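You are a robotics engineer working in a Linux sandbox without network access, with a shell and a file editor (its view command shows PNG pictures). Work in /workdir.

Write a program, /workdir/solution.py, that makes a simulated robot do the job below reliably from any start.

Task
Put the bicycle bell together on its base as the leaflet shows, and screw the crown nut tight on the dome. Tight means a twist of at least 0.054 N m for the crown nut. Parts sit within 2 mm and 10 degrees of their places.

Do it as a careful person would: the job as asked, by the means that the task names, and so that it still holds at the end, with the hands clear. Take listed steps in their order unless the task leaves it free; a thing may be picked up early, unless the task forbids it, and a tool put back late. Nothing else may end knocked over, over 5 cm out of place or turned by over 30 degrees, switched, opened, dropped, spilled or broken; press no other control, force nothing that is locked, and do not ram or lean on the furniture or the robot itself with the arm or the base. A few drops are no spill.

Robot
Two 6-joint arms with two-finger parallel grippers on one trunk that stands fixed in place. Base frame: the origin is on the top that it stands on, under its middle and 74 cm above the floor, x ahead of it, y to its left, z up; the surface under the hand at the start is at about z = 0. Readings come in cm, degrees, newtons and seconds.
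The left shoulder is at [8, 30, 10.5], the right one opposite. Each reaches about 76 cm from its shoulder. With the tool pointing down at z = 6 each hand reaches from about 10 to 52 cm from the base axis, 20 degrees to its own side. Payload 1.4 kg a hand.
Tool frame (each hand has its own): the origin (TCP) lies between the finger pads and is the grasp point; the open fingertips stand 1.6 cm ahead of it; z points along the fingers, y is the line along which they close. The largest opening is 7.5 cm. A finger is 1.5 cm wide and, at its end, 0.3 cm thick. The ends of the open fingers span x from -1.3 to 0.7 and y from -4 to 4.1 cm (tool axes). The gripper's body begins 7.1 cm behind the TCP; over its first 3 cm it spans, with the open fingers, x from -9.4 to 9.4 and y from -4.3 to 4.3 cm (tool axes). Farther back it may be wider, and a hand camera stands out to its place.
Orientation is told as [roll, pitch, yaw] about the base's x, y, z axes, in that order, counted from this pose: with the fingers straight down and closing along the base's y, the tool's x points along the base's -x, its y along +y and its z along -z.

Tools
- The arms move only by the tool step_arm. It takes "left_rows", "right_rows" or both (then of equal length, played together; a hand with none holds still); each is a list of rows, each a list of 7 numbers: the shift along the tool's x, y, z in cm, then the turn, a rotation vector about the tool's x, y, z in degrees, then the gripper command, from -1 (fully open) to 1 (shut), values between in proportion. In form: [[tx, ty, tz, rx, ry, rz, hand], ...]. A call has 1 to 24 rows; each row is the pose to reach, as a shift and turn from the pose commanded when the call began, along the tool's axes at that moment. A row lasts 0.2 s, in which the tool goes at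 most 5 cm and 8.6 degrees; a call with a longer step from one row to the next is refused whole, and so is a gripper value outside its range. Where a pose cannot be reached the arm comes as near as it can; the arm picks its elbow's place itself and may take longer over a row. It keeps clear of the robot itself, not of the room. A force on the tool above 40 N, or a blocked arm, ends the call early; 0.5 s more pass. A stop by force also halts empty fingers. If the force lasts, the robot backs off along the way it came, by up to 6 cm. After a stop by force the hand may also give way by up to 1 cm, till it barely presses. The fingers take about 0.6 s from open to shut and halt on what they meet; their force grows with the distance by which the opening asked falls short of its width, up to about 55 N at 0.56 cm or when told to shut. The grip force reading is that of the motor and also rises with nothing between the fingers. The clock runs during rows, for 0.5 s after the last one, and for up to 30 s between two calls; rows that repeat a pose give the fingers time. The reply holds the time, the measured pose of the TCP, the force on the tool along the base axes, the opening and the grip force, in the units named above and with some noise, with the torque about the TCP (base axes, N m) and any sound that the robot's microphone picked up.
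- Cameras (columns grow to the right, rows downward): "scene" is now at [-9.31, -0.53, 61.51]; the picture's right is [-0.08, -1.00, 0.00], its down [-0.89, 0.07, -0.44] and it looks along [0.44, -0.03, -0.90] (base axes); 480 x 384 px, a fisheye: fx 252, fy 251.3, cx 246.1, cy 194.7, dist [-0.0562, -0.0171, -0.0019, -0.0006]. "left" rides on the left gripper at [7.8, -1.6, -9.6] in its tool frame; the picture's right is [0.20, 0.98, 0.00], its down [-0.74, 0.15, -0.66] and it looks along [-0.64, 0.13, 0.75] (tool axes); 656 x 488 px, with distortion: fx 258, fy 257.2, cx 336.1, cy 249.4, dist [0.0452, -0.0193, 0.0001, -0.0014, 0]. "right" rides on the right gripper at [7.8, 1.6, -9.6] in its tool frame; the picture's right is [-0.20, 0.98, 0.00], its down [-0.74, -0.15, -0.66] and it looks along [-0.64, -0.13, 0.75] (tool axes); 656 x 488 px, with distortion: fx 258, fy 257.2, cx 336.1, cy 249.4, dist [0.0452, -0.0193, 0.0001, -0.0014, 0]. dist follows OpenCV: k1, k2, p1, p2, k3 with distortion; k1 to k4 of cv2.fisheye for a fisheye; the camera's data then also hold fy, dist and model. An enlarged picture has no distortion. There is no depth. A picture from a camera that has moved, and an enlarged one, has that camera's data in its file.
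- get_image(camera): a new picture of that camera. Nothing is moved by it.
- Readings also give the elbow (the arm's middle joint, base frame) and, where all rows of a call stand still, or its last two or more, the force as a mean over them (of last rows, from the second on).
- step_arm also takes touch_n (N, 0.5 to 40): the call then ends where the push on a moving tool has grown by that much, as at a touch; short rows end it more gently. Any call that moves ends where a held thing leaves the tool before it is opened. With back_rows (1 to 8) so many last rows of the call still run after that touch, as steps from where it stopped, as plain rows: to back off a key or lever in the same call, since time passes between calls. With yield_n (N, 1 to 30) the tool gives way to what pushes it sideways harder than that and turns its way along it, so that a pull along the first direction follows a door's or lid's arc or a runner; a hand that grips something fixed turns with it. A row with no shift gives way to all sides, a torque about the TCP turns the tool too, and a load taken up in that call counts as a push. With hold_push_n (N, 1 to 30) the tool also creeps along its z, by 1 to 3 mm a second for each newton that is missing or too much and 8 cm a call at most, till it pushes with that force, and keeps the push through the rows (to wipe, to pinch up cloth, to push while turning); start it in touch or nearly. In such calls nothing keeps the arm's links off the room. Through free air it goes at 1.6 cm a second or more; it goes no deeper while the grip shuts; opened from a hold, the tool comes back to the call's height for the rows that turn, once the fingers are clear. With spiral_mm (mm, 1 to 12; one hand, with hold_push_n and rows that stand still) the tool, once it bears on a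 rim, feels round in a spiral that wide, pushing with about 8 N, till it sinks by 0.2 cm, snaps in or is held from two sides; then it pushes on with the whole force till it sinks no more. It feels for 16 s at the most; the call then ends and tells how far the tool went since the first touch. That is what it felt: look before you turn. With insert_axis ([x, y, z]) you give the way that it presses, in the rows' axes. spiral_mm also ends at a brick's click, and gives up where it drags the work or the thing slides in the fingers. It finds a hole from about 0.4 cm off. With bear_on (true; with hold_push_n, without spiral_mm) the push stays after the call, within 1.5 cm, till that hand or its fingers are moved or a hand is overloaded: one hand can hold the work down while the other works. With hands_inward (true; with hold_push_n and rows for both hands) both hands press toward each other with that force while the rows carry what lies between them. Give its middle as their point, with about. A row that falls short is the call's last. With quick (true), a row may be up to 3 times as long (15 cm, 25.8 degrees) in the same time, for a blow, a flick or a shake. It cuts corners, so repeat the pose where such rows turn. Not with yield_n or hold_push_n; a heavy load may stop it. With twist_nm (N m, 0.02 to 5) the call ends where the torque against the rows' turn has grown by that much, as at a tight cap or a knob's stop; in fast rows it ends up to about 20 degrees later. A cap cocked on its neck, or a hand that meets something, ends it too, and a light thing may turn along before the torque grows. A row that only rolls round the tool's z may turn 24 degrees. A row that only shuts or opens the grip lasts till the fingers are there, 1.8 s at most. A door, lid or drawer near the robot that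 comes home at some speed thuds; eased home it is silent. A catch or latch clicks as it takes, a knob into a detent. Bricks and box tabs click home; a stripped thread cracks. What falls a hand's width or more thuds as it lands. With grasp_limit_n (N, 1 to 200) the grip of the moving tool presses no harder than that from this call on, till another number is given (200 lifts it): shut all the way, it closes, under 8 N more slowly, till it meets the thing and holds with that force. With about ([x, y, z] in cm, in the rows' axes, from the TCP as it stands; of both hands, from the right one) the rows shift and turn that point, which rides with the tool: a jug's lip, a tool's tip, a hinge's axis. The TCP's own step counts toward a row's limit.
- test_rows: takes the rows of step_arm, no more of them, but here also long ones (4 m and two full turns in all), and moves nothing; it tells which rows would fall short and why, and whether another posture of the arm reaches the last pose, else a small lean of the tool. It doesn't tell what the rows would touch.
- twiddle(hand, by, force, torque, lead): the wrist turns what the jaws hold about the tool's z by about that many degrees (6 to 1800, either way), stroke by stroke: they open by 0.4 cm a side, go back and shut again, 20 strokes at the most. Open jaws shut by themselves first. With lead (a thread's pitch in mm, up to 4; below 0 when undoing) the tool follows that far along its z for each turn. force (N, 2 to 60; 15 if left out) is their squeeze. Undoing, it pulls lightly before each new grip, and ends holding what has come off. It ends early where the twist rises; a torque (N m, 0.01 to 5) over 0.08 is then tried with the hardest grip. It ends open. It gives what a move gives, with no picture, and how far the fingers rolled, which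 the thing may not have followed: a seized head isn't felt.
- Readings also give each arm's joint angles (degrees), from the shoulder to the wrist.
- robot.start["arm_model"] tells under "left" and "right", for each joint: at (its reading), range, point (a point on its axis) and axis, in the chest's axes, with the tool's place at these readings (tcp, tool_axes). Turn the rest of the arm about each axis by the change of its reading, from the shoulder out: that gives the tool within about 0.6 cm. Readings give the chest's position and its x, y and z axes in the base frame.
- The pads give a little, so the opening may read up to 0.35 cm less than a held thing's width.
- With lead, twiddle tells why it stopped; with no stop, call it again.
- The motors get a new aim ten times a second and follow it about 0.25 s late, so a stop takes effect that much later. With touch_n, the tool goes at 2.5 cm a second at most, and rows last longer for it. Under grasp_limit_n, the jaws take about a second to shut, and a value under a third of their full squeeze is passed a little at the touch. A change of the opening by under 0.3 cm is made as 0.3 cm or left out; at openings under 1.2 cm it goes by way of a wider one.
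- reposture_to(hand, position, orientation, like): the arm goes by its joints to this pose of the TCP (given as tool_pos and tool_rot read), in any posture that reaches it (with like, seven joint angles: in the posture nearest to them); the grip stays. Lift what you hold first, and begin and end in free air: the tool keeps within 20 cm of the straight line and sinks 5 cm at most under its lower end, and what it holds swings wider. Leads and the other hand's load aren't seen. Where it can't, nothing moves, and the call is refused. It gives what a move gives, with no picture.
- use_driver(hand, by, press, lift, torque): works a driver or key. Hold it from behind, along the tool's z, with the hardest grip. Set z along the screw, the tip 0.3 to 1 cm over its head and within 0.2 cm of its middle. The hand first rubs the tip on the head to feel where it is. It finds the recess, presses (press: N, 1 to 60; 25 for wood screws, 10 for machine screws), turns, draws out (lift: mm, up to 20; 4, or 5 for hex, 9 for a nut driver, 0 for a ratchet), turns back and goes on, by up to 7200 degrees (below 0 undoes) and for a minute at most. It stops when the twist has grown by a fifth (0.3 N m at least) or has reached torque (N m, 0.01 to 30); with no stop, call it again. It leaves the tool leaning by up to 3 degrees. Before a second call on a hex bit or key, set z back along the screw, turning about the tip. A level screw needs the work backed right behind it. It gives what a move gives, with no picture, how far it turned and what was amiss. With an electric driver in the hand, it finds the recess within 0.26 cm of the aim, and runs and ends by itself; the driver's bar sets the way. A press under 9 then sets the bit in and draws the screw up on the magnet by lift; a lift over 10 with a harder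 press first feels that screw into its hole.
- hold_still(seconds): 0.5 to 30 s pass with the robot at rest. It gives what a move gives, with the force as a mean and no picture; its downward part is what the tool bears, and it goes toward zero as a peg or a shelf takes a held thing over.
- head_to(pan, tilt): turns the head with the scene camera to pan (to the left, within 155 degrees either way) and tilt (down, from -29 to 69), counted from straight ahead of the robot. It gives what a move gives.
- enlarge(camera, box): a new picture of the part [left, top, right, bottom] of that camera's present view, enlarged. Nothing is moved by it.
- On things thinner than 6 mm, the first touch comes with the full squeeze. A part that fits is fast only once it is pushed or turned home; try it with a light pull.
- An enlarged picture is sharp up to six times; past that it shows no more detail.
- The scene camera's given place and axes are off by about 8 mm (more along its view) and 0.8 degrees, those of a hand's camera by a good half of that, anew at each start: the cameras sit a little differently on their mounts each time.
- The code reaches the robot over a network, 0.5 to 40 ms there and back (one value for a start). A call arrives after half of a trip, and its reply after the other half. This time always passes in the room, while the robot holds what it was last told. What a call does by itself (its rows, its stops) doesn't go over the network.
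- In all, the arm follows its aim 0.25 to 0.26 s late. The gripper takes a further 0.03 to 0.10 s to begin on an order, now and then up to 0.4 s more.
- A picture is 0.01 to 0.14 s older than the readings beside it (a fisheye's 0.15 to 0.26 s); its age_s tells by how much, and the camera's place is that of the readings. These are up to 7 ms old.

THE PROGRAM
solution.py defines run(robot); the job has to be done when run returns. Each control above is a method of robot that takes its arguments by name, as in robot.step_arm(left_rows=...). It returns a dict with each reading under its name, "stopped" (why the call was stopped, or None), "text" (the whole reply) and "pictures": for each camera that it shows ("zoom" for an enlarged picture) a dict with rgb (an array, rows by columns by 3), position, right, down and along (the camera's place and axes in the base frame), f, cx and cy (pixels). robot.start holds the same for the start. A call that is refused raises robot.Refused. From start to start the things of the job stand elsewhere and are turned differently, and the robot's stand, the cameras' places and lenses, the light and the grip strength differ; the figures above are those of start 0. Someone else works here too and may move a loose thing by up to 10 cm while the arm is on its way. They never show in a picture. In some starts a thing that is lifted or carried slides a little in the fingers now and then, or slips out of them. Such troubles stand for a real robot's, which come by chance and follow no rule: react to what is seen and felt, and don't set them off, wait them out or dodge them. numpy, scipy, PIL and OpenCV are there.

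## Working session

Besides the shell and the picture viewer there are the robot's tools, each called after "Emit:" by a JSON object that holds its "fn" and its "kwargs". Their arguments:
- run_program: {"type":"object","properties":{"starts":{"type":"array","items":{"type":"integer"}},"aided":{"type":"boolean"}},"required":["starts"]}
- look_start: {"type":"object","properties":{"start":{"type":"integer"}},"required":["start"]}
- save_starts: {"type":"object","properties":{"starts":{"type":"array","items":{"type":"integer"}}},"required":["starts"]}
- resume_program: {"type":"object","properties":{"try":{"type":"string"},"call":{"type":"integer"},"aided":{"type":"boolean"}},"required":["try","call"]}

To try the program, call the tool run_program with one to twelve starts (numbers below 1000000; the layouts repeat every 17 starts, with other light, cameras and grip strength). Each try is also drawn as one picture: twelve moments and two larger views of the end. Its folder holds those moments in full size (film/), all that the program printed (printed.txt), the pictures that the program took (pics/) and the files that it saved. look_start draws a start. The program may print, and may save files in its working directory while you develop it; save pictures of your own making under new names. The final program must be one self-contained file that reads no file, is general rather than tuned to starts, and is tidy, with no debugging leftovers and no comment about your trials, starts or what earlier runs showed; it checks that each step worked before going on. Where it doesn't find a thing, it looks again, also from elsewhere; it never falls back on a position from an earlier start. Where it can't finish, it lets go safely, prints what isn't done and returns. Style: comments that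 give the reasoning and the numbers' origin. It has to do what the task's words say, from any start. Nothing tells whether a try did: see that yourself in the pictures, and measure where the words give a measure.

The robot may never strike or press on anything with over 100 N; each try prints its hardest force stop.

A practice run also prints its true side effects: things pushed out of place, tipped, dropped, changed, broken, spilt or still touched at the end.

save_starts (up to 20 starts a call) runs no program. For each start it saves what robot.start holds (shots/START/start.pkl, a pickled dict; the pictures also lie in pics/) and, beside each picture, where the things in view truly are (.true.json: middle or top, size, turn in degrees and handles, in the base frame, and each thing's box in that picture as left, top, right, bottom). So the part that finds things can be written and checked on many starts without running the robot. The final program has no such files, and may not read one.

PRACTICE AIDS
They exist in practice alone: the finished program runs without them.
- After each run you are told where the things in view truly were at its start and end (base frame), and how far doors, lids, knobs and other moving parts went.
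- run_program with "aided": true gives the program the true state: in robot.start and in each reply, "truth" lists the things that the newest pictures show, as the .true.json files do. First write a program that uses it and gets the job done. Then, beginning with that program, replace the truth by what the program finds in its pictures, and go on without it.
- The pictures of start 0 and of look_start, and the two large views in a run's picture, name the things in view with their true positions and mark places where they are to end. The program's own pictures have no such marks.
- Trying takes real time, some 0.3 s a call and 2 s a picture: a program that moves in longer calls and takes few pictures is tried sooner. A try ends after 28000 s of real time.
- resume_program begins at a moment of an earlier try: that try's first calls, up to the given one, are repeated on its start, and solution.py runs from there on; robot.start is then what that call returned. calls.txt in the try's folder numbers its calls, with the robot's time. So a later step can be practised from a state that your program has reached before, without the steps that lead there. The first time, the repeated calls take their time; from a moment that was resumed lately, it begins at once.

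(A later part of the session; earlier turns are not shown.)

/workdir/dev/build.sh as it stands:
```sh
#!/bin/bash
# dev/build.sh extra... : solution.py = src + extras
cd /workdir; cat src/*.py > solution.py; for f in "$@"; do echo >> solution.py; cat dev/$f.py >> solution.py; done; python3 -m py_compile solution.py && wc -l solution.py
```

```bash
cd /workdir; sed -n 301,511p src/58_place.py
```

```text
                if T is not None:
                    self.travel(arm, within_reach(arm, T))
                if self.find_fingers(arm):
                    break
            else:
                raise Trouble(f"the {arm.side} camera doesn't find its fingers")
            arm.opening = 7.5
            self.calibrate(arm)

    def check_base(self):
        """Follows the base if it has been moved."""
        picture, screens = self.head.look(self.bell[:3, 3] - 3 * UP, 10), self.loose_screens(self.bell[:3, 3], ())
        fit = search([picture], BASE, [self.bell], flat(1.0), (1, 1, 0.01, 0.01, 0.01, 3), screens, tries=1)[0]
        note("check base", "", fit, self.bell)
        T = fit.T if fit.support > 0.55 else self.find_base()[0]
        if norm(T[:2, 3] - self.bell[:2, 3]) > 0.5 or abs(yaw_of(T) - yaw_of(self.bell)) > 2.5:
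            self.set_bell(level(*T[:2, 3], -TABLE_TOP, yaw_of(T)))
            for arm in self.arms:
                arm.doubt(0.5, 1.5)
                self.calibrate(arm)

    # ---- the parts

    def tiles(self, columns):
        """Pictures from the head, each of some 20 cm of the table within the hands' reach."""
        pictures = (self.head.look((x, self.bell[1, 3] + y, 0), 10) for x in (10, 26, 44) for y in columns)
        return [picture for picture in pictures if picture is not None]

    def candidates(self, part, pictures, screens, most=6):
        """Grounded fits of the part at the clearest patches of its colour; the likeliest comes first."""
        spots = [(clearness, picture, pixel) for picture in pictures
                 for clearness, pixel in patches(picture, part.colour, part.girth, screens) if picture.inside(pixel, 12)]
        points = [self.places[other][:3, 3] for other in self.kin(part) if other in self.places and other is not part]
        fits = []
        for _, picture, pixel in sorted(spots, key=lambda spot: -spot[0]):
            point = picture.ground(pixel, self.room.floor(picture.ground(pixel, 0.5)) + 0.5) - 0.5 * UP
            # The robot's own feet are no parts, and nothing can be taken from behind the leaflet.
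            taken = min(norm(point[:2]) - 5.7, *(norm((point - arm.chain.points[0])[:2]) - 6.5 for arm in self.arms))
            if taken < 0 or apply(inv(self.leaflet), point)[0] > 2 or any(norm((point - other)[:2]) < 1.2 for other in points):
                continue
            points.append(point)
            fit, eye = identify(picture, part, point, 0.3 * part.size + 0.3, screens)[0], picture.camera[:3, 3]
            # From 1 cm nearer, so that a part on a peg isn't taken to lie behind the peg.
            fit.T = self.room.grounded(part, shifted(fit.T, unit(eye - point)), eye)
            fit.pictures = [picture]
            fits.append(fit)
            if len(fits) == most:
                break
        return sorted(fits, key=lambda fit: -fit.score)

    def review(self):
        """With both hands drawn back, checks that things are where they were, and looks for those that aren't."""
        for arm in self.arms:
            self.park(arm)
        self.check_base()
        tiles, arms = self.tiles((-21, 0, 21)), self.arm_screens()
        # The spring is the least plain, so it comes last, when the others are known.
        for part in sorted(self.parts, key=lambda part: part.colour is BLACK):
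            if part in self.fitted:
                continue
            screens, least = self.all_screens(part) + arms, 0.3
            if part in self.places:
                T = self.places[part]
                if self.in_cup(T[:3, 3]) or in_sight(self.head.camera, apply(T, part.dots[::9]), screens).mean() < 0.6:
                    continue
                tile = min(tiles, key=lambda tile: norm(tile.pixels(T[:3, 3]) - (tile.width / 2, tile.height / 2)))
                fit = search([tile], part.solid, [T], flat(1.0), (0.6, 0.6, 0.3, 2, 2, 3), screens, tries=2)[0]
                least = max(least, judge([tile], part, fit, screens).score + 0.1)
                note("still", part.name, round(fit.score, 2))
                if fit.score > 0.45:
                    continue
            for fit in self.candidates(part, tiles, screens)[:1]:
                note("scan", f"{part.name} {fit.score:.2f}", fit, self.bell, fit.pictures, part.solid, screens)
                if fit.score > least:
                    self.set_place(part, fit.T)

    def look_at(self, part, point, radius):
        """Brings the hand that sees the place best to look at it; gives that hand."""
        targets = point + at_height(np.r_[circle(radius, n=10), circle(radius / 2, n=6)], 0.3)
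        screens, shunned = self.all_screens(*self.kin(part)) + SLAB.at(self.room.board), self.looks[part][-4:]
        offsets = [(1.5, 0, depth) for depth in (7, 11, 15) if depth > 1.5 * radius]
        options = [(*option, arm) for arm in self.arms for option in self.viewpoints(arm, targets, offsets, screens, shunned)]
        if options:
            self.park(self.other(max(options, key=lambda option: option[0])[3]))
        arm, ray = self.go_and_look(options)
        self.looks[part].append(ray)
        self.orient(arm)
        return arm

    def inspect(self, part, point, radius):
        """A close look for the part within `radius` of a point on the floor. Gives the likeliest fit."""
        try:
            arm = self.look_at(part, point, part.size / 2 + radius / 3)
        except NoWay:
            return Fit(self.bell)
        picture = arm.look(point + 0.5 * UP, 0.6 * part.size + radius)
        screens, eye = self.screens(point, *self.kin(part)), picture.camera[:3, 3]
        fit = scrutinise(picture, part, point, radius, screens, self.room)
        note("inspect", f"{part.name} {fit.score:.2f} t{tilt_of(fit.T):.0f}", fit, level(*point), [picture], part.solid, screens)
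        # A ring's edges fit the nut's knurling fairly well, so the other kind of part has its say.
        for rival in [other for other in self.kin(part) if other.size != part.size][-1:]:
            claim = scrutinise(picture, rival, point, radius, screens, self.room)
            note("rival", f"{rival.name} {claim.score:.2f} t{tilt_of(claim.T):.0f}", claim, level(*point))
            same = angle_between(apply(claim.T, rival.middle) - eye, apply(fit.T, part.middle) - eye) < 3.5
            if claim.score > max(fit.score, FOUND):
                self.claim(rival, self.room.grounded(rival, claim.T, eye))
                fit.score *= not same
        if fit.score < FOUND or not self.in_cup(apply(fit.T, part.middle)):
            fit.T = self.room.grounded(part, fit.T, eye)
            return fit
        # In the cup it may lie on anything, so the other hand's camera has to tell its height.
        self.stand_by(self.other(arm), apply(fit.T, part.dots[::9]), arm.tool, part)
        both = self.watch(arm, part, fit.T, 1.0, 8.0)
        fit.T = both.T if both.support > 0.5 else fit.T
        return fit

    def leads(self, part):
        """Places where the part may be, with their radius: the likeliest first, then further and further afield."""
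        def under(T):
            middle = apply(T, part.middle)
            return np.r_[middle[:2], apply(T, part.dots)[:, 2].min()], 1.5

        if part in self.places:
            yield under(self.places[part])
            self.forget(part)
        # It may have been taken for another of its colour.
        yield from [under(self.places[other]) for other in self.kin(part) if other in self.places]
        for arm in self.arms:
            self.park(arm)
        screens = self.all_screens(part) + self.arm_screens()
        fits = self.candidates(part, self.tiles((-42, -21, 0, 21, 42)), screens, 10)
        yield from (under(fit.T) for fit in fits[:2] if fit.score > 0.3)
        # The head doesn't see well into the cup, nor behind the base.
        yield from [(apply(self.bell, 0.5 * UP), 2.8)] * 2
        yield from ((apply(self.bell, (7, y, BOARD_TOP)), 4.0) for y in (3, -3))
        yield from (under(fit.T) for fit in fits[:5] if 0.1 < fit.score <= 0.3)
        yield from ((apply(self.bell, (x, 0, PLINTH[2])), 4.0) for x in (-2.5, 2.5))
        for x, y in product((4, -10, -22), (12, -12, 28, -28)):
            point = self.bell[:3, 3] * (1, 1, 0) + (x, y, 0)
            try:
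                arm = self.look_at(part, point, 8.0)
            except NoWay:
                continue
            fits = self.candidates(part, [arm.look(point, 11)], self.all_screens(part))
            yield from (under(fit.T) for fit in fits[:2] if fit.score > 0.3)

    def locate(self, part):
        for point, radius in self.leads(part):
            fit = self.inspect(part, point, radius)
            middle = apply(fit.T, part.middle)
            if 0.2 < fit.score < FOUND + 0.1 or fit.score > FOUND and radius > 3:
                # A faint or distant sighting is followed up from another side.
                again = self.inspect(part, np.r_[middle[:2], apply(fit.T, part.dots)[:, 2].min()], 1.5)
                fit = again if again.score > fit.score - 0.2 else fit
            if fit.score > FOUND:
                self.claim(part, fit.T)
                return fit.T
        raise Lost(f"the {part.name} isn't to be found")

    # ---- seeing a part at the base with both hands' cameras

    def stand_by(self, arm, targets, tool, part):
        """Brings a hand to where its camera sees the targets from the side.

        The other hand works at about that pose, or up to 4 cm above it, and rolls as far as the part asks.
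        """
        worker, roll = self.other(arm), 220.0 if part is self.parts[-1] else 50.0 if part.round else 20.0
        postures = np.array([within_reach(worker, shifted(tool, height * UP)) for height in (0, 4)]).repeat(7, 0)
        postures[:, -1] = np.clip(postures[:, -1] + roll * np.tile(np.linspace(-1, 1, 7), 2), *(0.95 * worker.chain.limits[-1]))
        taken = np.concatenate([worker.solid(posture).dots(2.0) for posture in (worker.angles, *postures)])
        taken = thinned(taken, 1.5)
        screens = self.screens(self.bell[:3, 3], part) + fingers(worker.width).at(tool)
        shunned = [targets.mean(0) - (tool @ worker.mount)[:3, 3]]

        def apart(posture):
            hand = hand_gap(apply(inv(arm.poses_at(posture)[0]), taken), 0.0, 7.5)
            return min(hand.min(), link_gaps(arm, posture, taken)[0])

        # At these places in the tool's axes the targets show between the open fingers, from 30 to 45 cm.
        offsets = [(-16, 0, 9), (-20, 0, 9), (-19, 0, 13), (-23, 0, 15), (-27, 0, 17), (-30, 0, 15)]
        options = self.viewpoints(arm, targets, offsets, screens, shunned)
        gaps, least = [apart(posture) for _, posture, _ in options], 0.0
        # The arms' shapes are known to about 3 cm, so the robot is asked, too, whether they would meet.
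        for _ in range(3):
            self.go_and_look([(merit + 0.15 * min(gap, 5), *rest, arm) for (merit, *rest), gap in zip(options, gaps) if gap > least])
            note("stand by", arm.side, apart(arm.angles), norm(targets.mean(0) - (arm.tool @ arm.mount)[:3, 3]))
            if "other arm" not in worker.shortfall(list(worker.chain.forward(postures)[0])):
                return
            least = apart(arm.angles) + 2.5
            if least > max(gaps):
                return

    def both_sights(self, arm, part, T):
        height = np.clip(apply(inv(self.bell) @ T, part.middle)[2], 0.5, 2.2)
        broad = part in self.parts[-2:]  # The dome hides the cup.
        return [self.sight(hand, height, 5.1 if broad else 3.6, broad=broad) for hand in (arm, self.other(arm))]

    def watch(self, arm, part, T, radius, lean=0.0, pictures=None):
        """Fits a part at the base that lies within `radius` and about `lean` degrees of pose T."""
        self.set_place(part, T)
        pictures = pictures or self.both_sights(arm, part, T)
        screens = self.screens(T[:3, 3], part)
        turns = [np.zeros(3)] + [axis * angle for axis in np.r_[np.eye(3), -np.eye(3)]
                                 for angle in np.arange(lean, 0, -max(7.0, lean / 8))]
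        guesses = [swung(T, apply(T, part.middle), turn @ arm.tool[:3, :3].T) for turn in turns]
        give = 2.0 + lean / 30
        fit = search(pictures, part.solid, guesses, np.eye(3) * radius, (0.2, 0.2, 0.2, give, give, give), screens,
                     tries=min(len(turns) + 2, 8))[0]
        fit.T, fit.pictures = part.like(fit.T, T), pictures
        note("watch", part.name, fit, T, pictures, part.solid, screens)
        return fit
```

```bash
cd /workdir; cat src/60_job.py
```

```text
# ----------------------------------------------------------------------------------------------
# The job.
# ----------------------------------------------------------------------------------------------

class Job(Workplace):
    def __init__(self, robot):
        super().__init__(robot)
        self.hold = None  # the part that is in a hand
        self.tried = {part: [] for part in self.parts}  # the ways in which each part has been gone for
        self.mishaps = (Trouble, robot.Refused)

    def seat_of(self, part):
        """Where the part belongs, given how those before it lie."""
        lever, spring, gear, link, rotor, ring, other_ring, dome, nut = self.parts
        if part is spring:
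            hook = apply(inv(self.bell) @ self.places[lever], np.r_[LEVER_HOOK, 0])[:2]
            return self.bell @ level(*(hook + SPRING_PIN) / 2, 0.255, bearing(SPRING_PIN - hook))
        if part in (ring, other_ring):
            yaw = 90 + wrap(yaw_of(inv(self.bell) @ self.places[rotor]) - 90, 180)
            return self.bell @ level(0, 0, ROTOR_DECK, yaw) @ level(RING_PIN if part is ring else -RING_PIN, 0, 0)
        return self.bell @ {lever: level(*LEVER_PIN, 0), gear: level(*GEAR_PIN, 0),
                            link: level(*(LEVER_PIN + GEAR_PIN) / 2, 0.6, bearing(GEAR_PIN - LEVER_PIN)),
                            rotor: level(0, 0, 0, 90), dome: level(0, 0, DOME_SEAT), nut: level(0, 0, NUT_SEAT)}[part]

    def misses(self, part, T):
        """From each of the part's holes to where it belongs."""
        return apply(part.like(self.seat_of(part), T), part.holes) - apply(T, part.holes)

    def seated(self, part, T):
        """The task allows 2 mm and 10 degrees; a little is kept in hand for the errors of measuring."""
        seat = part.like(self.seat_of(part), T)
        return norm(apply(T, part.dots) - apply(seat, part.dots), axis=1).max() < 0.17 and norm(offset(seat, T)[3:]) < 7

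    def engaged(self, part, T):
        """Whether the pins are in the part's holes."""
        miss = self.misses(part, T)
        return norm(miss[:, :2], axis=1).max() < 0.15 and -miss[:, 2].min() < part.rise - 0.07 and tilt_of(T) < 12 + part.roll

    # ---- taking and leaving

    def examine(self, arm, part, T, radius):
        """The part's pose, within `radius` of T, as the hand that is about to take it sees it."""
        middle = apply(T, part.middle)
        if self.in_cup(middle):
            fit = self.watch(arm, part, T, min(radius, 0.3))
        else:
            self.orient(arm)
            picture, screens = arm.look(middle, 0.6 * part.size + radius), self.screens(middle, part)

            def fitted(turns, give):
                guesses = [swung(T, middle, turn) for turn in turns]
                return search([picture], part.solid, guesses, flat(radius), (radius, radius, 0.3, give, give, 3), screens)[0]

            leans = norm(lean_of(part, T)) > 3
            fit = fitted(np.outer((0, -4, 4) if radius > 1 else (0,), UP), 2.0 if leans else 0.1)
            if leans or fit.support < 0.7:
                other = fitted(at_height(np.r_[circle(6, n=6), circle(12, n=6)], 0), 5.0)
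                fit = other if other.support > fit.support + 0.03 else fit
            note("part", part.name, fit, T, [picture], part.solid, screens)
            # The part's size in the picture tells its distance to about 1 mm, and so does what it rests on.
            slide = (self.room.grounded(part, fit.T, picture.camera[:3, 3]) - fit.T)[:3, 3]
            note("   slide", slide)
            fit.T = shifted(fit.T, slide / 2 * (norm(slide) < 0.5))
        if fit.support < 0.5:
            raise Trouble(f"the {part.name} isn't where it was seen")
        return part.like(fit.T, T)

    def reach_for(self, hold, height):
        """Brings the open fingers around the part, from that height, looking after each step."""
        arm, part = hold.arm, hold.part
        # Fingertips that have to go down to the floor are first lined up clear of it, and then feel for it.
        above = 0.15 * (self.room.headroom(hold.tool[None], hold.width + hold.play)[0] < 0.1)
        for step in range(7):
            arm.settle(shifted(hold.tool, (height + above) * UP), TIP * UP, 0.04 + 0.1 * height)
            blocked = arm.pressing
            arm.ease()
            hold.found_at(self.examine(arm, part, hold.start, 0.6))
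            self.set_place(part, hold.start)
            miss = apply(hold.tool, TIP * UP) + above * UP - apply(arm.tool, TIP * UP)
            note("   miss", miss, blocked, above)
            if blocked and miss[2] < -0.25:
                break
            if height == 0 and norm(miss * (1, 1, not (blocked or above))) < 0.09 + 0.02 * step:
                if above:
                    arm.nudge((min(miss[2], 0) - 0.55) * UP, pace=0.3)
                    note("   touch", apply(arm.tool, TIP * UP) - apply(hold.tool, TIP * UP), arm.reading[:3, 3] - arm.aim[:3, 3], arm.force)
                    arm.ease()
                return
            if norm(miss[:2]) < 0.2:
                height = 0.0
        raise Trouble(f"the fingers don't get around the {part.name}")

    def way_in(self, picks):
        """The best hold with which the part goes straight from where it lies to its seat, or None."""
        part = picks.part
        # The nut has to be held along its axis, to be turned by the wrist.
        usable = part.grips[:, 2, 2] < -0.999 if part is self.parts[-1] else True
        return picks.for_goal(shifted(self.seat_of(part), part.drop * UP), part.rise - part.drop + 0.3, usable)

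    def choose(self, part, T):
        """The best hold for the part. Only where there is no other may the fingers come close to things, or brush them."""
        for play, slack in ((TAKE_PLAY, 0.0), (0.4, 0.08), (0.4, 0.25)):
            picks = Picks(self.room, self.arms, part, T, play, slack)
            for way in self.tried[part]:
                picks.shun(*way)
            hold = self.way_in(picks) or picks.for_turning()
            if hold:
                note("PLAN", part.name, hold, slack)
                return hold
        self.tried[part].clear()
        raise Trouble(f"no hand can take the {part.name} as it lies")

    def approach(self, part, T):
        """Brings a hand to 3 cm above its hold on the part, and gives that hold."""
        for _ in range(4):
            hold = self.choose(part, T)
            arm = hold.arm
            try:
                self.park(self.other(arm))
                arm.open_to(hold.width + hold.play)
                self.travel(arm, within_reach(arm, shifted(hold.tool, 3 * UP)))
                reached = not arm.shortfall([arm.aim_for(hold.tool)])
            except NoWay:
                reached = False
            self.tried[part].append((arm, hold.tool, not reached))
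            if reached:
                return hold
        raise Trouble(f"no hand gets to the {part.name}")

    def take(self, hold):
        arm, part = hold.arm, hold.part
        if self.in_cup(hold.start[:3, 3]):
            self.stand_by(self.other(arm), apply(hold.start, part.dots[::9]), hold.tool, part)
        hold.found_at(self.examine(arm, part, hold.start, 1.5))
        self.reach_for(hold, 1.0)
        planned, hold.held = hold.held, inv(arm.tool) @ hold.start
        # The fingers bring the part to their middle as they shut.
        hold.held[1, 3] += (apply(planned, part.middle) - apply(hold.held, part.middle))[1]
        arm.grasp(CARRY_FORCE)
        note("grasped", arm.width, hold.width, offset(planned, inv(arm.tool) @ hold.start))
        if not hold.firm:
            raise Trouble(f"the fingers missed the {part.name}")
        self.hold = hold

    def withdraw(self, arm):
        """Lifts the hand straight up: by 1.5 cm, and near the base until what it holds is above the post."""
        low = apply(arm.tool, TIP * UP)
        if self.hold and self.hold.arm is arm:
            low[2] = min(low[2], apply(self.hold.place, self.hold.part.dots)[:, 2].min())
        rise = max(1.5, self.bell[2, 3] + POST_TOP + 0.6 - low[2] if self.in_cup(low) else 0.0)
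        arm.play(arm.path([within_reach(arm, shifted(arm.tool, h * UP)) for h in np.linspace(0, rise, 4)[1:]], pace=0.8))

    def let_go(self):
        hold, self.hold = self.hold, None
        self.set_place(hold.part, hold.place)
        hold.arm.open_to(hold.width + RELEASE_PLAY)
        self.withdraw(hold.arm)

    def lay_down(self):
        """Lays the held part on a free spot, if possible so that it can go in from there; else back where it was."""
        hold = self.hold
        arm, part = hold.arm, hold.part
        self.park(self.other(arm))
        tools = put_downs(self.room, hold)

        def handy(tool):
            T = tool @ hold.held
            return tilt_of(T) < 26 and self.way_in(Picks(self.room, self.arms, part, swung(T, T[:3, 3], lean_of(part, T))))

        for tool in (*islice(filter(handy, tools[:12]), 2), *tools[:12:3], shifted(hold.tool, 0.1 * UP)):
            try:
                self.travel(arm, within_reach(arm, shifted(tool, 1.5 * UP)), hold)
            except NoWay:
                continue
            note("lay down", part.name, tool[:3, 3], tilt_of(tool @ hold.held))
            arm.settle(tool, TIP * UP, 0.1, pace=0.5)
            self.let_go()
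            return
        raise Trouble(f"there is no place to lay the {part.name} down")

    # ---- putting a part in

    def check_hold(self, first=False):
        """Measures anew how the part sits in the fingers; tells how far its holes are from where they belong."""
        hold = self.hold
        arm, part = hold.arm, hold.part
        if not hold.firm:
            raise Trouble(f"the {part.name} has slipped")
        fit = self.watch(arm, part, hold.place, *((0.4, 3.0) if first else (0.2, 0.0)))
        if first or fit.support < 0.62:
            # It may have slid in the fingers.
            fit = fit.unless(self.watch(arm, part, hold.place, 1.0, 28.0, fit.pictures))
        if first and fit.support < 0.62:
            # Or it has rolled over as the fingers shut.
            fit = fit.unless(self.watch(arm, part, hold.place, 0.6, 120.0, fit.pictures))
        if fit.support < 0.42:
            raise Trouble(f"the {part.name} isn't in the fingers as it was")
        note("   at", self.misses(part, fit.T).mean(0), tilt_of(fit.T), "in hand", offset(hold.place, fit.T), "lag", arm.reading[:3, 3] - arm.aim[:3, 3], arm.force, arm.width)
        hold.held = inv(arm.tool) @ fit.T
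        return self.misses(part, fit.T)

    def best_seat(self):
        """The pose at its seat that suits the part as it is now held, and how far above that it is let go; or None."""
        hold = self.hold
        arm, part = hold.arm, hold.part
        seat = part.like(self.seat_of(part), hold.place)
        yaws = range(-45, 46, 15) if part.round and not self.engaged(part, hold.place) else [0]
        rolls = np.unique(np.linspace(-part.roll, part.roll, 5))
        seats = np.array([seat @ pose(turn=(roll, 0, yaw)) for roll, yaw in product(rolls, yaws)])
        costs = np.array([0.05 * norm(offset(hold.place, T)[3:]) + 0.08 * tilt_of(T) for T in seats])
        # Let go with the pins 0.2 cm into its holes, it still slides home.
        drops = np.arange(part.drop, max(part.rise - 0.2, part.drop + 0.01), 0.12)
        for slack in (0.03, 0.15):
            merits = np.array([rate_tools(self.room, arm, part, shifted(seats, drop * UP) @ inv(hold.held),
                                          np.full(len(seats), hold.width), RELEASE_PLAY, part.rise - drop + 0.3,
                                          MOST_LEAN + 10, slack) - costs - 1.5 * drop for drop in drops])
            if merits.max() > -np.inf:
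                i, k = np.unravel_index(merits.argmax(), merits.shape)
                note("best seat", slack, drops[i], offset(seat, seats[k])[3:], norm(offset(hold.place, seats[k])[3:]))
                return seats[k], drops[i]
        return None

    def line_up(self, seat, miss):
        """Brings the part's holes to just above the pins; it comes down only while it is on course."""
        hold = self.hold
        arm, part = hold.arm, hold.part
        ready = part.rise + 0.12 + 0.006 * tilt_of(seat)
        for step in range(10):
            height, aside = -miss[:, 2].mean(), norm(miss[:, :2], axis=1).max()
            if height < ready + 0.2 and aside < 0.04 + 0.006 * step and angle_between(hold.place[:3, 2], seat[:3, 2]) < 2:
                break
            height = max(ready, height - (1.8 if aside < 0.3 else 0.0))
            tool = shifted(seat, height * UP) @ inv(hold.held)
            arm.settle(tool, apply(hold.held, part.holes.mean(0)), 0.025 + 0.1 * (height - ready))
            miss = self.check_hold()
        return miss

    def lower(self, seat, miss, height):
        """Lowers the part to that height above its seat, rubbing it round if it sticks. Tells how far off it ends."""
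        hold = self.hold
        for radius in (0, 0, 0.1, 0.17):
            turn = rotvec(hold.part.like(seat, hold.place) @ inv(hold.place))
            hold.arm.nudge(miss.mean(0) + height * UP, turn * (norm(turn) > 1.2), apply(hold.place, hold.part.holes.mean(0)), pace=0.3)
            if radius:
                aim = hold.arm.aim
                hold.arm.play([shifted(aim, np.r_[step, 0]) for step in circle(radius, n=9, span=(0, 360))] + [aim] * 2)
            miss = self.check_hold()
            if -miss[:, 2].min() < height + 0.1:
                break
        return miss

    def insert(self):
        """Brings the held part onto its pins, and down them as far as the fingers have room."""
        hold = self.hold
        arm, part = hold.arm, hold.part
        is_nut = part is self.parts[-1]
        if not self.engaged(part, hold.place):
            self.withdraw(arm)
            over = shifted(hold.goal, (self.bell[2, 3] + POST_TOP + 0.6 - hold.goal[2, 3]) * UP)
            self.travel(arm, within_reach(arm, over @ inv(hold.held)), hold)
            targets = apply(shifted(hold.goal, part.rise * UP), part.dots[::9])
            self.stand_by(self.other(arm), targets, hold.goal @ inv(hold.held), part)
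        miss = self.check_hold(first=True)
        for _ in range(4):
            if self.engaged(part, hold.place):
                break
            seat, drop = self.best_seat() or (None, None)
            if seat is None:
                raise Trouble(f"the {part.name} can't go in as it is held")
            miss = self.lower(seat, self.line_up(seat, miss), max(drop, part.rise - 0.3))
        # The nut meets the thread as soon as it is over the post's tip.
        if not self.engaged(part, hold.place) and not (is_nut and -miss[0, 2] < part.rise + 0.03):
            raise Trouble(f"the {part.name} doesn't go on")
        seat, drop = self.best_seat() or (None, None)
        while seat is not None and not is_nut:
            height = max(drop, -miss[:, 2].mean() - 0.6)
            miss = self.lower(seat, miss, min(height, -miss[:, 2].mean()))
            if height == drop or -miss[:, 2].min() > height + 0.1:
                break

    def confirm(self, arm, part):
        """Checks that the part sits as it should, and that those before it still do."""
        seat = part.like(self.seat_of(part), self.places[part])
        fit = self.watch(arm, part, seat, 0.35, 4.0)
        if fit.support < 0.6:
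            fit = fit.unless(self.watch(arm, part, seat, 1.0, 21.0, fit.pictures))
        self.set_place(part, fit.T)
        note("FINAL", part.name, offset(seat, fit.T), fit.support)
        if fit.support < 0.45 or not self.seated(part, fit.T):
            raise Trouble(f"the {part.name} doesn't sit in its place")
        self.fitted.append(part)
        if part in self.parts[-2:]:
            return  # The dome hides the others.
        for earlier in self.fitted[:-1]:
            T = self.places[earlier]
            check = self.watch(arm, earlier, T, 0.15, 5.0, fit.pictures)
            # Too little may show to tell. Where enough does, a part in its place has 0.65 and more of its edges borne out.
            if check.count > 150 and check.support > 0.65:
                self.set_place(earlier, check.T)
                note("EARLIER", earlier.name, offset(earlier.like(self.seat_of(earlier), check.T), check.T), check.support)
            if check.count > 150 and check.support < 0.35 or not self.seated(earlier, self.places[earlier]):
                note("UNSEATED", earlier.name)
                self.fitted.remove(earlier)

    # ---- the nut

    def twist(self, arm):
        """The torque against a turn that tightens. Single readings scatter by 0.02 N m, hence the mean."""
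        twists = []
        for _ in range(5):
            arm.read(self.robot.hold_still(seconds=0.5))
            twists.append(arm.twist)
        return np.mean(twists)

    def reach_for_nut(self, hold, height):
        """Centres the open fingers, at the roll that they have, on the nut, which stands that far above its seat."""
        hold.held = pose((0.06, 0, TIP + 0.25), FINGERS_DOWN)
        hold.start = hold.part.like(shifted(self.seat_of(hold.part), height * UP), hold.place)
        self.reach_for(hold, 0.0)

    def run_down(self, hold):
        """Spins the nut down its thread of 0.7 mm pitch, two turns at a time, until it bears on the dome."""
        arm, nut = hold.arm, hold.part
        height, idle = -self.misses(nut, hold.place)[0, 2], 0
        while idle < 3:
            reply = self.robot.twiddle(hand=arm.side, by=720, force=25, torque=0.08, lead=0.7)
            self.hold = None  # From the first stroke on it sits on the post, and the fingers end open.
            arm.read(reply)
            arm.aim, arm.opening = arm.reading, arm.width
            fit = self.watch(arm, nut, shifted(self.seat_of(nut), max(height - 0.1, 0) * UP), 0.3, 4.0)
            before, height = height, -self.misses(nut, fit.T)[0, 2]
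            note("twiddled", reply["text"][reply["text"].find("fingers rolled"):].replace("\n", "; "), "height", height, arm.angles[5], arm.width)
            if fit.support < 0.5 or not self.engaged(nut, fit.T):
                raise Trouble("the nut doesn't take the thread")
            if height < 0.06 and reply["stopped"]:
                return
            idle = idle + 1 if height > before - 0.03 else 0
            self.reach_for_nut(hold, height)
        if height > 0.1:
            raise Trouble("the nut doesn't go further down")

    def tighten(self, hold):
        """Turns the nut by small steps until the wrist feels clearly more than the 0.054 N m that are asked for."""
        arm, roll = hold.arm, pose(turn=6 * UP)
        for force in (38, 38, 55, 55):
            self.reach_for_nut(hold, 0.0)
            # The wrist needs 70 degrees of room to roll on. Its own friction is felt with the fingers still open.
            back = max(6.0, arm.chain.limits[-1, 0] + 75 - arm.angles[-1])
            arm.glide(arm.aim @ pose(turn=-back * UP))
            self.reach_for_nut(hold, 0.0)
            arm.glide(arm.aim @ roll)
            friction = self.twist(arm)
            arm.grasp(force)
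            if not hold.firm:
                raise Trouble("the fingers missed the nut")
            for _ in range(10):
                arm.glide(arm.aim @ roll, pace=1.0)
                twist = self.twist(arm) - friction
                note("twist", force, twist, friction, arm.angles[5])
                if twist > 0.072:
                    break
            arm.open_to(hold.width + TAKE_PLAY)
            if twist > 0.072:
                return twist
        raise Trouble("the nut doesn't come tight")

    # ---- all of it

    def fit(self, part):
        """One attempt to bring the part to its seat, or at least to where it can go in from."""
        self.review()
        T = self.locate(part)
        if self.seated(part, T) and part is not self.parts[-1]:
            self.fitted.append(part)
            return
        hold = self.approach(part, T)
        self.take(hold)
        if hold.goal is None:
            self.withdraw(hold.arm)
            self.lay_down()
            return
        self.insert()
        if part is self.parts[-1]:
            self.run_down(hold)
            print(f"The crown nut is tight: the wrist felt {self.tighten(hold):.2f} N m.")
            self.withdraw(hold.arm)
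        else:
            self.let_go()
        self.confirm(hold.arm, part)

    def recover(self):
        """Frees the hands after a mishap: a part that is still held is laid down, and the hands rise."""
        hold = self.hold
        if hold:
            # If the part has slipped out, the fingers now shut on nothing.
            hold.arm.grasp(CARRY_FORCE)
            hold.width = hold.arm.width + 0.1
            if hold.width < 0.2:
                self.hold = None
                self.forget(hold.part)
            elif self.engaged(hold.part, hold.place):
                self.let_go()
            else:
                self.withdraw(hold.arm)
                self.lay_down()
        for arm in self.arms:
            if arm.opening == 0:
                arm.open_to(arm.width + RELEASE_PLAY)
            if arm.tool[2, 3] < self.bell[2, 3] + POST_TOP + 2.5:
                self.withdraw(arm)

    def persist(self, step):
        """Tries a step up to three times; tells whether it worked."""
        for _ in range(3):
            try:
                step()
                return True
            except self.mishaps as trouble:
                print(f"Then: {trouble}.")
        return False

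    def assemble(self):
        attempts = dict.fromkeys(self.parts, 0)
        while len(self.fitted) < len(self.parts):
            part = next(part for part in self.parts if part not in self.fitted)
            attempts[part] += 1
            if attempts[part] > 9:
                raise Trouble(f"the {part.name} can't be put in")
            try:
                self.fit(part)
            except self.mishaps as trouble:
                print(f"At the {part.name}: {trouble}.")
                note("TROUBLE", part.name, trouble)
                if isinstance(trouble, Lost):
                    attempts[part] += 4  # A search of the whole table is made twice at the most.
                if not self.persist(self.recover) and self.hold:
                    raise Trouble(f"the {part.name} can't be laid down") from None

    def finish(self):
        """Leaves the hands empty and clear of the bell, as far as they get."""
        self.persist(self.recover)
        for arm in self.arms:
            self.persist(partial(self.park, arm))


def run(robot):
    job = Job(robot)
    try:
        job.survey()
        job.assemble()
        print("The bell is put together.")
    except job.mishaps as trouble:
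        missing = ", ".join(part.name for part in job.parts if part not in job.fitted)
        print(f"Not done, as {trouble}. Not in place: {missing}.")
    finally:
        # Until the leaflet has been found, the hands haven't moved.
        if job.leaflet is not None:
            job.finish()
```

```bash
cd /workdir; dev/build.sh x3; cat dev/fake.py; cat dev/lg.sh dev/lc.sh dev/env.py
```

```text
2483 solution.py
# a crude stand-in for the simulator, to shake out logic and planning faults
exec(open('/workdir/dev/env.py').read())
def render(items,cam,f,c,size,rng):
    w,h=size; V=inv(cam); zb=np.full(w*h,0.,np.float32); ids=np.full(w*h,-1); tri=np.concatenate([t for t,_ in items]); col=np.concatenate([np.broadcast_to(k,(len(t),3)) for t,k in items])
    n=unit(np.cross(tri[:,1]-tri[:,0],tri[:,2]-tri[:,0])); col=col*(.55+.5*np.clip(n@unit(np.array([-.4,.3,.85])),-.3,1))[:,None]
    t=apply(V,tri); keep=((np.cross(t[:,1],t[:,2])*t[:,0]).sum(1)<-1e-9)&(t[...,2].min(1)>1); t,col=t[keep],col[keep]
    p=(t[...,:2]/t[...,2:]*f+c); lo=np.maximum(np.ceil(p.min(1)),0).astype(int); hi=np.minimum(np.floor(p.max(1)),(w-1,h-1)).astype(int); ok=(hi>=lo).all(1); t,col,p,lo,hi=[a[ok] for a in(t,col,p,lo,hi)]
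    # scanlines
    rows=hi[:,1]-lo[:,1]+1; k=np.repeat(np.arange(len(t)),rows); y=lo[k,1]+np.arange(len(k))-np.repeat(np.cumsum(rows)-rows,rows)
    a=p[k]; b=np.roll(a,-1,1); dy=b[...,1]-a[...,1]; s=(y[:,None]-a[...,1])/np.where(np.abs(dy)<1e-9,1e-9,dy); x=a[...,0]+s*(b[...,0]-a[...,0]); v=(s>=0)&(s<=1)
    x0=np.maximum(np.ceil(np.where(v,x,1e9).min(1)),0); x1=np.minimum(np.floor(np.where(v,x,-1e9).max(1)),w-1); m=x1>=x0; k,y,x0,x1=k[m],y[m],x0[m].astype(int),x1[m].astype(int)
    cnt=x1-x0+1; j=np.repeat(np.arange(len(k)),cnt); X=x0[j]+np.arange(len(j))-np.repeat(np.cumsum(cnt)-cnt,cnt); K=k[j]; Y=y[j]
    N=np.cross(t[:,1]-t[:,0],t[:,2]-t[:,0]); N/=(N*t[:,0]).sum(1)[:,None]; iz=(N[K,0]*(X-c[0])/f+N[K,1]*(Y-c[1])/f+N[K,2]).astype(np.float32); I=Y*w+X
    np.maximum.at(zb,I,iz); m=iz>=zb[I]; ids[I[m]]=K[m]
    im=np.r_[col,[[105,80,62]]][ids].reshape(h,w,3).astype(np.float32)
    return np.clip(cv2.GaussianBlur(im,(0,0),.9)+rng.normal(0,2,(h,w,1)),0,255).astype(np.uint8)
COL=[(190,45,35),(35,33,30),(235,225,200),(60,90,170),(62,64,68),(215,170,50),(215,170,50),(175,185,200),(200,150,40)]
def marks(solid):
    e=solid.ends[(solid.normals[:,0]==solid.normals[:,1]).all(1)]; nz=solid.normals[(solid.normals[:,0]==solid.normals[:,1]).all(1)][:,0,2]; out=[]
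    for k in range(0,len(e),24):
        r=e[k:k+24]+UP*nz[k]*.004; t=np.concatenate([np.broadcast_to(r[:,0].mean(0),(24,1,3)),r],1); out.append(t if nz[k]>0 else t[:,::-1])
    return np.concatenate(out) if out else np.zeros((0,3,3))
class Sim:
    class Refused(Exception): pass
    def __init__(s,st,seed=0,slips=(),backlash=0.,moves=()):
        s.start=pickle.load(open(f'/workdir/shots/{st}/start.pkl','rb')); s.rng=np.random.default_rng(seed); s.parts=kit(); s.calls=0; s.slips=dict(slips); s.moves=dict(moves); s.backlash=backlash
        TR={}
        for d in SURVEY:
            if int(d.split('start')[1])%17==st: TR.update(pickle.load(open(d+'/survey.pkl','rb'))[1])
        for c in('scene','left','right'):
            for x in json.load(open(f'/workdir/shots/{st}/pics/000_{c}.true.json'))['things']: TR.setdefault(x['name'],x)
        b=TR['bell base']['centre']; s.W=level(b[0],b[1],7.2); s.room=Room(); s.room.board=s.room.bell=s.W; L=TR['bell leaflet']; s.L=level(*L['centre'][:2],0,L['yaw']+90)@level(-9.65,0,0)
        s.T=true_poses(TR,s.W)
        for k,p in enumerate(s.parts):
            if s.T[k] is None: s.T[k]=s.W@level(7,1,-6.3,30); print('made up',p.name)
            if k in(1,4,7,8):
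                if k==8 and st==13: s.T[k]=pose((43.5,8.2,.69),(0,90,0))
                s.T[k]=s.fall(p,s.T[k])
        s.A={}; s.held={}; s.marks=[marks(p.solid) for p in s.parts]; s.seated=set(); s.roll=0; s.worst={}
        for side in('left','right'):
            a=Arm(s,side); a.state=s.rng.normal(0,1,24)*a.SPREAD*.6*np.r_[np.ones(6),np.zeros(18)]; a.link=a.angles.copy(); a.mount=a.mount@pose(s.rng.normal(0,.2,3),s.rng.normal(0,.3,3)); s.A[side]=a
        s.herr=pose(s.rng.normal(0,.5,3),s.rng.normal(0,.45,3)); s.head=s.start['pictures']['scene']; s.log=print
        s.static={'base':apply(s.W,BASE.dots(.15)),'leaflet':apply(s.L,LEAFLET.dots(1.)),'mast':MAST.dots(1.)}
    def fall(s,p,T):
        c=apply(T,p.middle); T=swung(T,c,lean_of(p,T)); cm=apply(T,p.dots.mean(0))
        turns=np.array([(*t,0) for l in range(1,37,2) for t in circle(l,n=36)]+[(0,0,0)]); d=(apply(T,p.dots[::2])-cm)@Rotation.from_rotvec(-turns,degrees=True).as_matrix()
        hs=(s.room.bearer(d+cm)-d[...,2]).max(1); k=hs.argmin(); return shifted(swung(T,cm,turns[k]),UP*(hs[k]-cm[2]))
    def tool(s,side): a=s.A[side]; return a.poses_at(a.link)[0]
    def reply(s,stopped=None,text=''):
        r=dict(stopped=stopped,text=text); s.calls+=1
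        for side,a in s.A.items():
            r[side+'_tool_pos']=a.reading[:3,3].round(2); r[side+'_tool_rot']=Rotation.from_matrix(a.reading[:3,:3]@FINGERS_DOWN).as_euler('xyz',degrees=True).round(1)
            r[side+'_joint angles']=np.insert(a.angles,2,0).round(1); r[side+'_gripper_width']=a.width; r[side+'_ft_force']=np.zeros(3); r[side+'_ft_torque']=np.array([0,0,.15 if s.held.get(side,(0,))[0]==8 and 8 in s.seated else .02])
        for k in [k for k,(n,d) in s.moves.items() if s.calls>=n]:
            s.T[k]=s.fall(s.parts[k],shifted(s.T[k],s.moves.pop(k)[1])); s.log('SIM moved',k)
        return r
    def seat(s,k):
        J=type('J',(),dict(parts=s.parts,bell=s.W,places=dict(zip(s.parts,s.T))))(); return Job.seat_of(J,s.parts[k])
    def step_arm(s,left_rows=None,right_rows=None,**o):
        side='left' if left_rows else 'right'; rows=np.array(left_rows or right_rows); a=s.A[side]; base=a.aim; prev=base; assert len(rows)<=24
        for r in rows:
            T=base@pose(r[:3],r[3:6]); d=offset(prev,T); prev=T
            if norm(d[:3])>5 or norm(d[3:])>8.6: raise s.Refused(f'step too long {d}')
        text=''
        for r in rows:
            T=base@pose(r[:3],r[3:6]); ang=a.chain.inverse(T,a.angles[None])[0]
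            if a.chain.leeway(ang)<0: text='out of reach'; s.log('SIM out of reach',ang); break
            a.aim=T; a.angles=ang+s.rng.normal(0,.02,6); a.reading=a.chain.forward(a.angles)[0][0]; gap=np.r_[s.backlash,0,0,0,0,0]/2; a.link=np.clip(a.link,a.angles-gap,a.angles+gap)
            tool=s.tool(side); want=(1-r[6])*3.75
            if side in s.held:
                k,H=s.held[side]
                if not(k==8 and s.engaged8()): s.T[k]=tool@H
                if want>a.width+.1: del s.held[side]; s.release(k)
                elif k in s.slips and s.T[k][2,3]>6 and s.slips[k]:
                    how=s.slips[k].pop(0); p=s.parts[k]; del s.held[side]; a.width=0.; a.aim=a.reading
                    while True:
                        spot=apply(s.W,(s.rng.uniform(-14,8),s.rng.uniform(-20,20),-6))
                        if norm(spot-s.W[:3,3]+UP*6)>8 and all(norm(spot[:2]-X[:2,3])>5 for X in s.T): break
                    s.T[k]=s.fall(p,shifted(p.lying(p.rests[how%len(p.rests)],[s.rng.uniform(0,360)])[0],spot)) if how>=0 else s.W@level(0,0,.62)@level(.3,1.2,0,40)
                    s.log('SIM slip',p.name,s.T[k][:3,3],tilt_of(s.T[k])); return s.reply('slipped','the thing left the hand')
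            if side not in s.held:
                if want<a.width:
                    for k,p in enumerate(s.parts):
                        d=apply(inv(tool)@s.T[k],p.dots); m=(d[:,2]<TIP)&(d[:,0]<FRONT)&(d[:,0]>np.interp(d[:,2],FINGER[:,0],FINGER[:,1]))&(np.abs(d[:,1])<a.width/2+.05)&(d[:,2]>-3)
                        if m.sum()>2 and want<np.ptp(d[m,1]) and (k==8 or 8 not in s.seated) and (k==8 or not s.engaged8()):
                            y=(d[m,1].max()+d[m,1].min())/2; H=shifted(inv(tool)@s.T[k],(0,-y,0)); s.held[side]=(k,H); want=np.ptp(d[m,1])-.08
                            if k!=8: s.seated.discard(k)
                            break
                a.width=want
            things=dict(s.static,**{p.name:apply(T,p.dots[::2]) for k,(p,T) in enumerate(zip(s.parts,s.T)) if s.held.get(side,(-1,))[0]!=k}); o_=s.A['left' if side=='right' else 'right']
            things['other']=apply(s.tool(o_.side),BODYDOTS)
            for n,d in things.items():
                d=d[norm(d-tool[:3,3],axis=1)<23]; g=hand_gap(apply(inv(tool),d),a.width,a.width).min(initial=9)
                if g<-.08 and g<s.worst.get((side,n,s.calls//8),0): s.worst[side,n,s.calls//8]=g
            g=s.room.headroom(tool[None],a.width)[0]
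            if g<-.05: s.worst[side,'floor',s.calls//8]=g
        return s.reply(None,text)
    def test_rows(s,left_rows=None,right_rows=None):
        side='left' if left_rows else 'right'; rows=np.array(left_rows or right_rows); a=s.A[side]; assert len(rows)<=24
        ang=[a.angles]
        for r in rows: ang.append(a.chain.inverse(a.aim@pose(r[:3],r[3:6]),np.nan_to_num(ang[-1])[None])[0])
        ang=np.array(ang[1:]); bad=np.nonzero(a.chain.leeway(ang)<0)[0]
        return dict(text=f'rows {bad} would fall short: joint {ang[max(bad[0]-1,0)].round()} {ang[bad[0]].round()} {ang[-1].round()}' if len(bad) else 'all fine')
    def engaged8(s): d=offset(s.seat(8),s.T[8]); return norm(d[:2])<.15 and d[2]<.45
    def release(s,k):
        p=s.parts[k]; S=p.like(min([s.seat(j) for j in ((5,6) if k in(5,6) else (k,))],key=lambda X:norm(X[:3,3]-s.T[k][:3,3])),s.T[k]); m=apply(S,p.holes)-apply(s.T[k],p.holes)
        if k==8 and s.engaged8(): return
        if norm(m[:,:2],axis=1).max()<.12 and -m[:,2].min()<p.rise: s.T[k]=S@level(0,0,0,yaw_of(inv(S)@s.T[k])*(len(p.holes)==1)); s.seated.add(k); s.log('SIM seated',p.name,m.round(2).tolist(),'call',s.calls)
        else:
            h=apply(s.T[k],p.dots)[:,2].min(); t=tilt_of(s.T[k]); s.T[k]=s.fall(p,s.T[k] if norm(m[0,:2])>6 else shifted(s.T[k],(-9,0,0))); s.log('SIM released',p.name,f'from {h-apply(s.T[k],p.dots)[:,2].min():.1f} tilt {t:.0f} -> {tilt_of(s.T[k]):.0f}')
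    def twiddle(s,hand,by,**o):
        a=s.A[hand]; s.held.pop(hand,None); d=offset(s.seat(8),s.T[8]); z=max(0,d[2]-.14); s.T[8]=shifted(s.seat(8),UP*z); a.width=2.2; a.aim=a.reading
        if z==0: s.seated.add(8)
        return s.reply('twist' if z==0 else None,'fingers rolled: 720')
    def hold_still(s,seconds): return s.reply()
    def head_to(s,pan,tilt):
        R=rotmat((0,0,pan))@rotmat((0,tilt,0))@np.array([[0,0,1],[-1,0,0],[0,-1,0.]]); s.head=dict(s.head,position=np.array([-8.5,0,61.8]),right=R[:,0],down=R[:,1],along=R[:,2]); return s.reply()
    def get_image(s,camera): return dict(s.reply(),pictures={camera:s.head})
    def enlarge(s,camera,box):
        L=s.head if camera=='scene' else s.start['pictures'][camera]; cam=camera_pose(L)@s.herr if camera=='scene' else s.tool(camera)@s.A[camera].mount
        K=np.array([[L['f'],0,L['cx']],[0,L['fy'],L['cy']],[0,0,1.]]); l,t,r,b=box; pts=np.array([[[l,(t+b)/2],[r,(t+b)/2],[(l+r)/2,t],[(l+r)/2,b]]],float)
        u=(cv2.fisheye.undistortPoints if camera=='scene' else cv2.undistortPoints)(pts,K,L['dist']).reshape(-1,2); size=(480,480) if camera=='scene' else (656,489)
        f=size[0]/(u[1,0]-u[0,0]); c=np.array(size)/2-f*np.array([u[:2,0].mean(),u[2:,1].mean()])
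        bt=BASE.triangles; plinth=(bt[...,2].max(1)<-.5)&((bt[...,2].max(1)<-3.5)|((np.abs(np.abs(bt[...,1])-3.6).max(1)<.61)))
        items=[(apply(s.W,bt[plinth]),(55,80,115)),(apply(s.W,bt[~plinth]),(200,205,210)),(apply(s.W,BOARD.triangles[:24]),(190,150,103)),(apply(s.W,BOARD.triangles[24:]),(130,95,60)),(apply(s.L,LEAFLET.triangles),(240,220,190))]
        for p,T,k,m in zip(s.parts,s.T,COL,s.marks): items+=[(apply(T,p.solid.triangles),k),(apply(T,m),(15,12,10) if k[0]>70 else (120,120,120))]
        for side,a in s.A.items():
            items.append((apply(s.tool(side),fingers(a.width).triangles),(48,45,45)))
            if camera!=side: items.append((a.solid(a.link).triangles[len(fingers(1).triangles):],(60,58,58)))
        return dict(s.reply(),pictures={'zoom':dict(rgb=render(items,cam,f,c,size,s.rng),f=f,cx=c[0],cy=c[1])})
BODYDOTS=(block(*BODY[0])+block(*BODY[1])+fingers(7.5)).dots(1.5)
if __name__=='__main__':
    import ast; st=int(sys.argv[1]); kw=ast.literal_eval(sys.argv[2]) if len(sys.argv)>2 else {}
    d=f'/workdir/fk/{st}{kw.pop("tag","")}'; os.system(f'rm -rf {d}; mkdir -p {d}'); os.chdir(d); exec(open('/workdir/dev/x3.py').read())
    ribs_show=lambda *a:1.
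    S=Sim(st,**kw); S.log=lambda *a:(log(*a),print(*a) if 'seated' not in a[0] else 0); t0=time.time(); run(S)
    print(st,'seated',sorted(S.seated),'calls',S.calls,'time',round(time.time()-t0),'touch',[(k,round(float(v),2)) for k,v in S.worst.items()])
#!/bin/bash
# compact log: lg.sh run [from-pattern] [lines]
grep -v -e "^still" -e "^best seat 0.03" runs/$1/log.txt | awk '!(/ base (left|right) / && $7>0.62) && !(/check base/ && $7>0.6)' | sed -E 's/([0-9]\.[0-9]{2})[0-9]{4,}/\1/g; s/ +/ /g; s/\[ /[/g; s/ \]/]/g; s/ c[0-9]+ / /' | cut -c1-${W:-190} | sed -n "/${2:-.}/,\$p" | head -${3:-80}
#!/bin/bash
# more compact: no base lines, no repeated stops
W=${W:-165} dev/lg.sh $1 "$2" 2000 | grep -v -e "^#.* base \(left\|right\) sup 0.[6-9]" -e "scan bell dome" -e "^EARLIER" | awk '!(/^stopped/ && p ~ /^stopped/){print} {p=$0}' | head -${3:-80}
import sys,glob,pickle,json,time,os; sys.path.insert(0,'/workdir')
from mont import mont
for f in sorted(glob.glob('/workdir/src/*.py')): exec(compile(open(f).read(),f,'exec'))
exec(open('/workdir/dev/tools.py').read()); exec(open('/workdir/dev/calib2.py').read())
np.set_printoptions(precision=3,suppress=True,linewidth=170)
def P_(n,camera=None):
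    p=load(n)
    if 'dist' in p and p.get('model')!='fisheye':
        K=np.array([[p['f'],0,p['cx']],[0,p['fy'],p['cy']],[0,0,1.]]); p['rgb']=cv2.undistort(p['rgb'],K,np.array(p['dist'],float))
    return Picture(p,camera_pose(p) if camera is None else camera)
class Fake:
    def __init__(s,st): s.start=pickle.load(open(f'/workdir/shots/{st}/start.pkl','rb'))
_small={}
def noted(run,n):
    """pictures of note n of a run, with the cameras as the program had them"""
    cams,name,T,T0=pickle.load(open(f'{run}/n{n:03d}.pkl','rb'))[:4]
    if run not in _small:
        fs=sorted(glob.glob(run+'/pics/*_zoom.png')); _small[run]=(fs,np.array([cv2.resize((cv2.imread(f)/255.)**.7,(40,30),interpolation=cv2.INTER_AREA).ravel() if cv2.imread(f) is not None else 0 for f in fs]))
    fs,S=_small[run]; out=[]
    for k,c in enumerate(cams):
        im=cv2.resize(cv2.imread(f'{run}/n{n:03d}_{k}.jpg')/255.,(40,30),interpolation=cv2.INTER_AREA).ravel()
        out.append(P_(fs[np.abs(S-im).sum(1).argmin()],c[0]))
    return out,T,T0
SURVEY=sorted(glob.glob('/workdir/runs/019_start*'))
def survey(d):
    out,TR=pickle.load(open(d+'/survey.pkl','rb')); pics=[]
    for n,(kind,data,cam) in enumerate(out):
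        data=dict(data,rgb=cv2.imread(f'{d}/s{n:02d}.png')[:,:,::-1]); p=Picture(data,cam); p.kind=kind; p.data=data; pics.append(p)
    st=int(d.split('start')[1])%17
    for c in('scene','left','right'):
        for x in json.load(open(f'/workdir/shots/{st}/pics/000_{c}.true.json'))['things']: TR.setdefault(x['name'],x)
    b=TR['bell base']['centre']; return pics,TR,level(b[0],b[1],7.2)
def true_poses(TR,W):
    def tp(n,z):
        x=TR.get(n); return None if x is None else level(x['centre'][0],x['centre'][1],x['centre'][2]-z,x['yaw'])
    return [W@level(6.5,13.5,-5.5),tp('lever spring',.3),W@level(-1,13.5,-5.7),W@level(-1,8.5,-5.5),tp('rotor arm',.95),W@level(-6.2,-8.5,-5.5),W@level(-6.2,-13.5,-5.5),tp('bell dome',1.07),tp('crown nut',.5)]
```

```bash
cd /workdir; (OMP_NUM_THREADS=1 timeout 560 python3 dev/fake.py 13 "{'seed':1}" > fk_13.txt 2>&1 &) ; OMP_NUM_THREADS=1 timeout 560 python3 dev/fake.py 10 "{'seed':1}" > fk_10.txt 2>&1; sleep 20; tail -20 fk_13.txt fk_10.txt
```

```text
tail: option used in invalid context -- 2
```

```bash
cd /workdir; for f in fk_13.txt fk_10.txt; do echo == $f; tail -n 20 $f; done; pgrep -af fake.py
```

```text
== fk_13.txt
SIM released lever spring from 0.5 tilt 0 -> 11
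SIM released crown nut from 3.0 tilt 50 -> 92
SIM released crown nut from 0.6 tilt 24 -> 0
The crown nut is tight: the wrist felt 0.13 N m.
The bell is put together.
13 seated [0, 1, 2, 3, 4, 5, 6, 7, 8] calls 675 time 260 touch [(('left', 'floor', 14), -0.31), (('left', 'floor', 64), -0.4), (('right', 'floor', 68), -0.33)]
== fk_10.txt
SIM released lever spring from 0.4 tilt 0 -> 11
The crown nut is tight: the wrist felt 0.13 N m.
The bell is put together.
10 seated [0, 1, 2, 3, 4, 5, 6, 7, 8] calls 606 time 236 touch [(('right', 'floor', 14), -0.34)]
```

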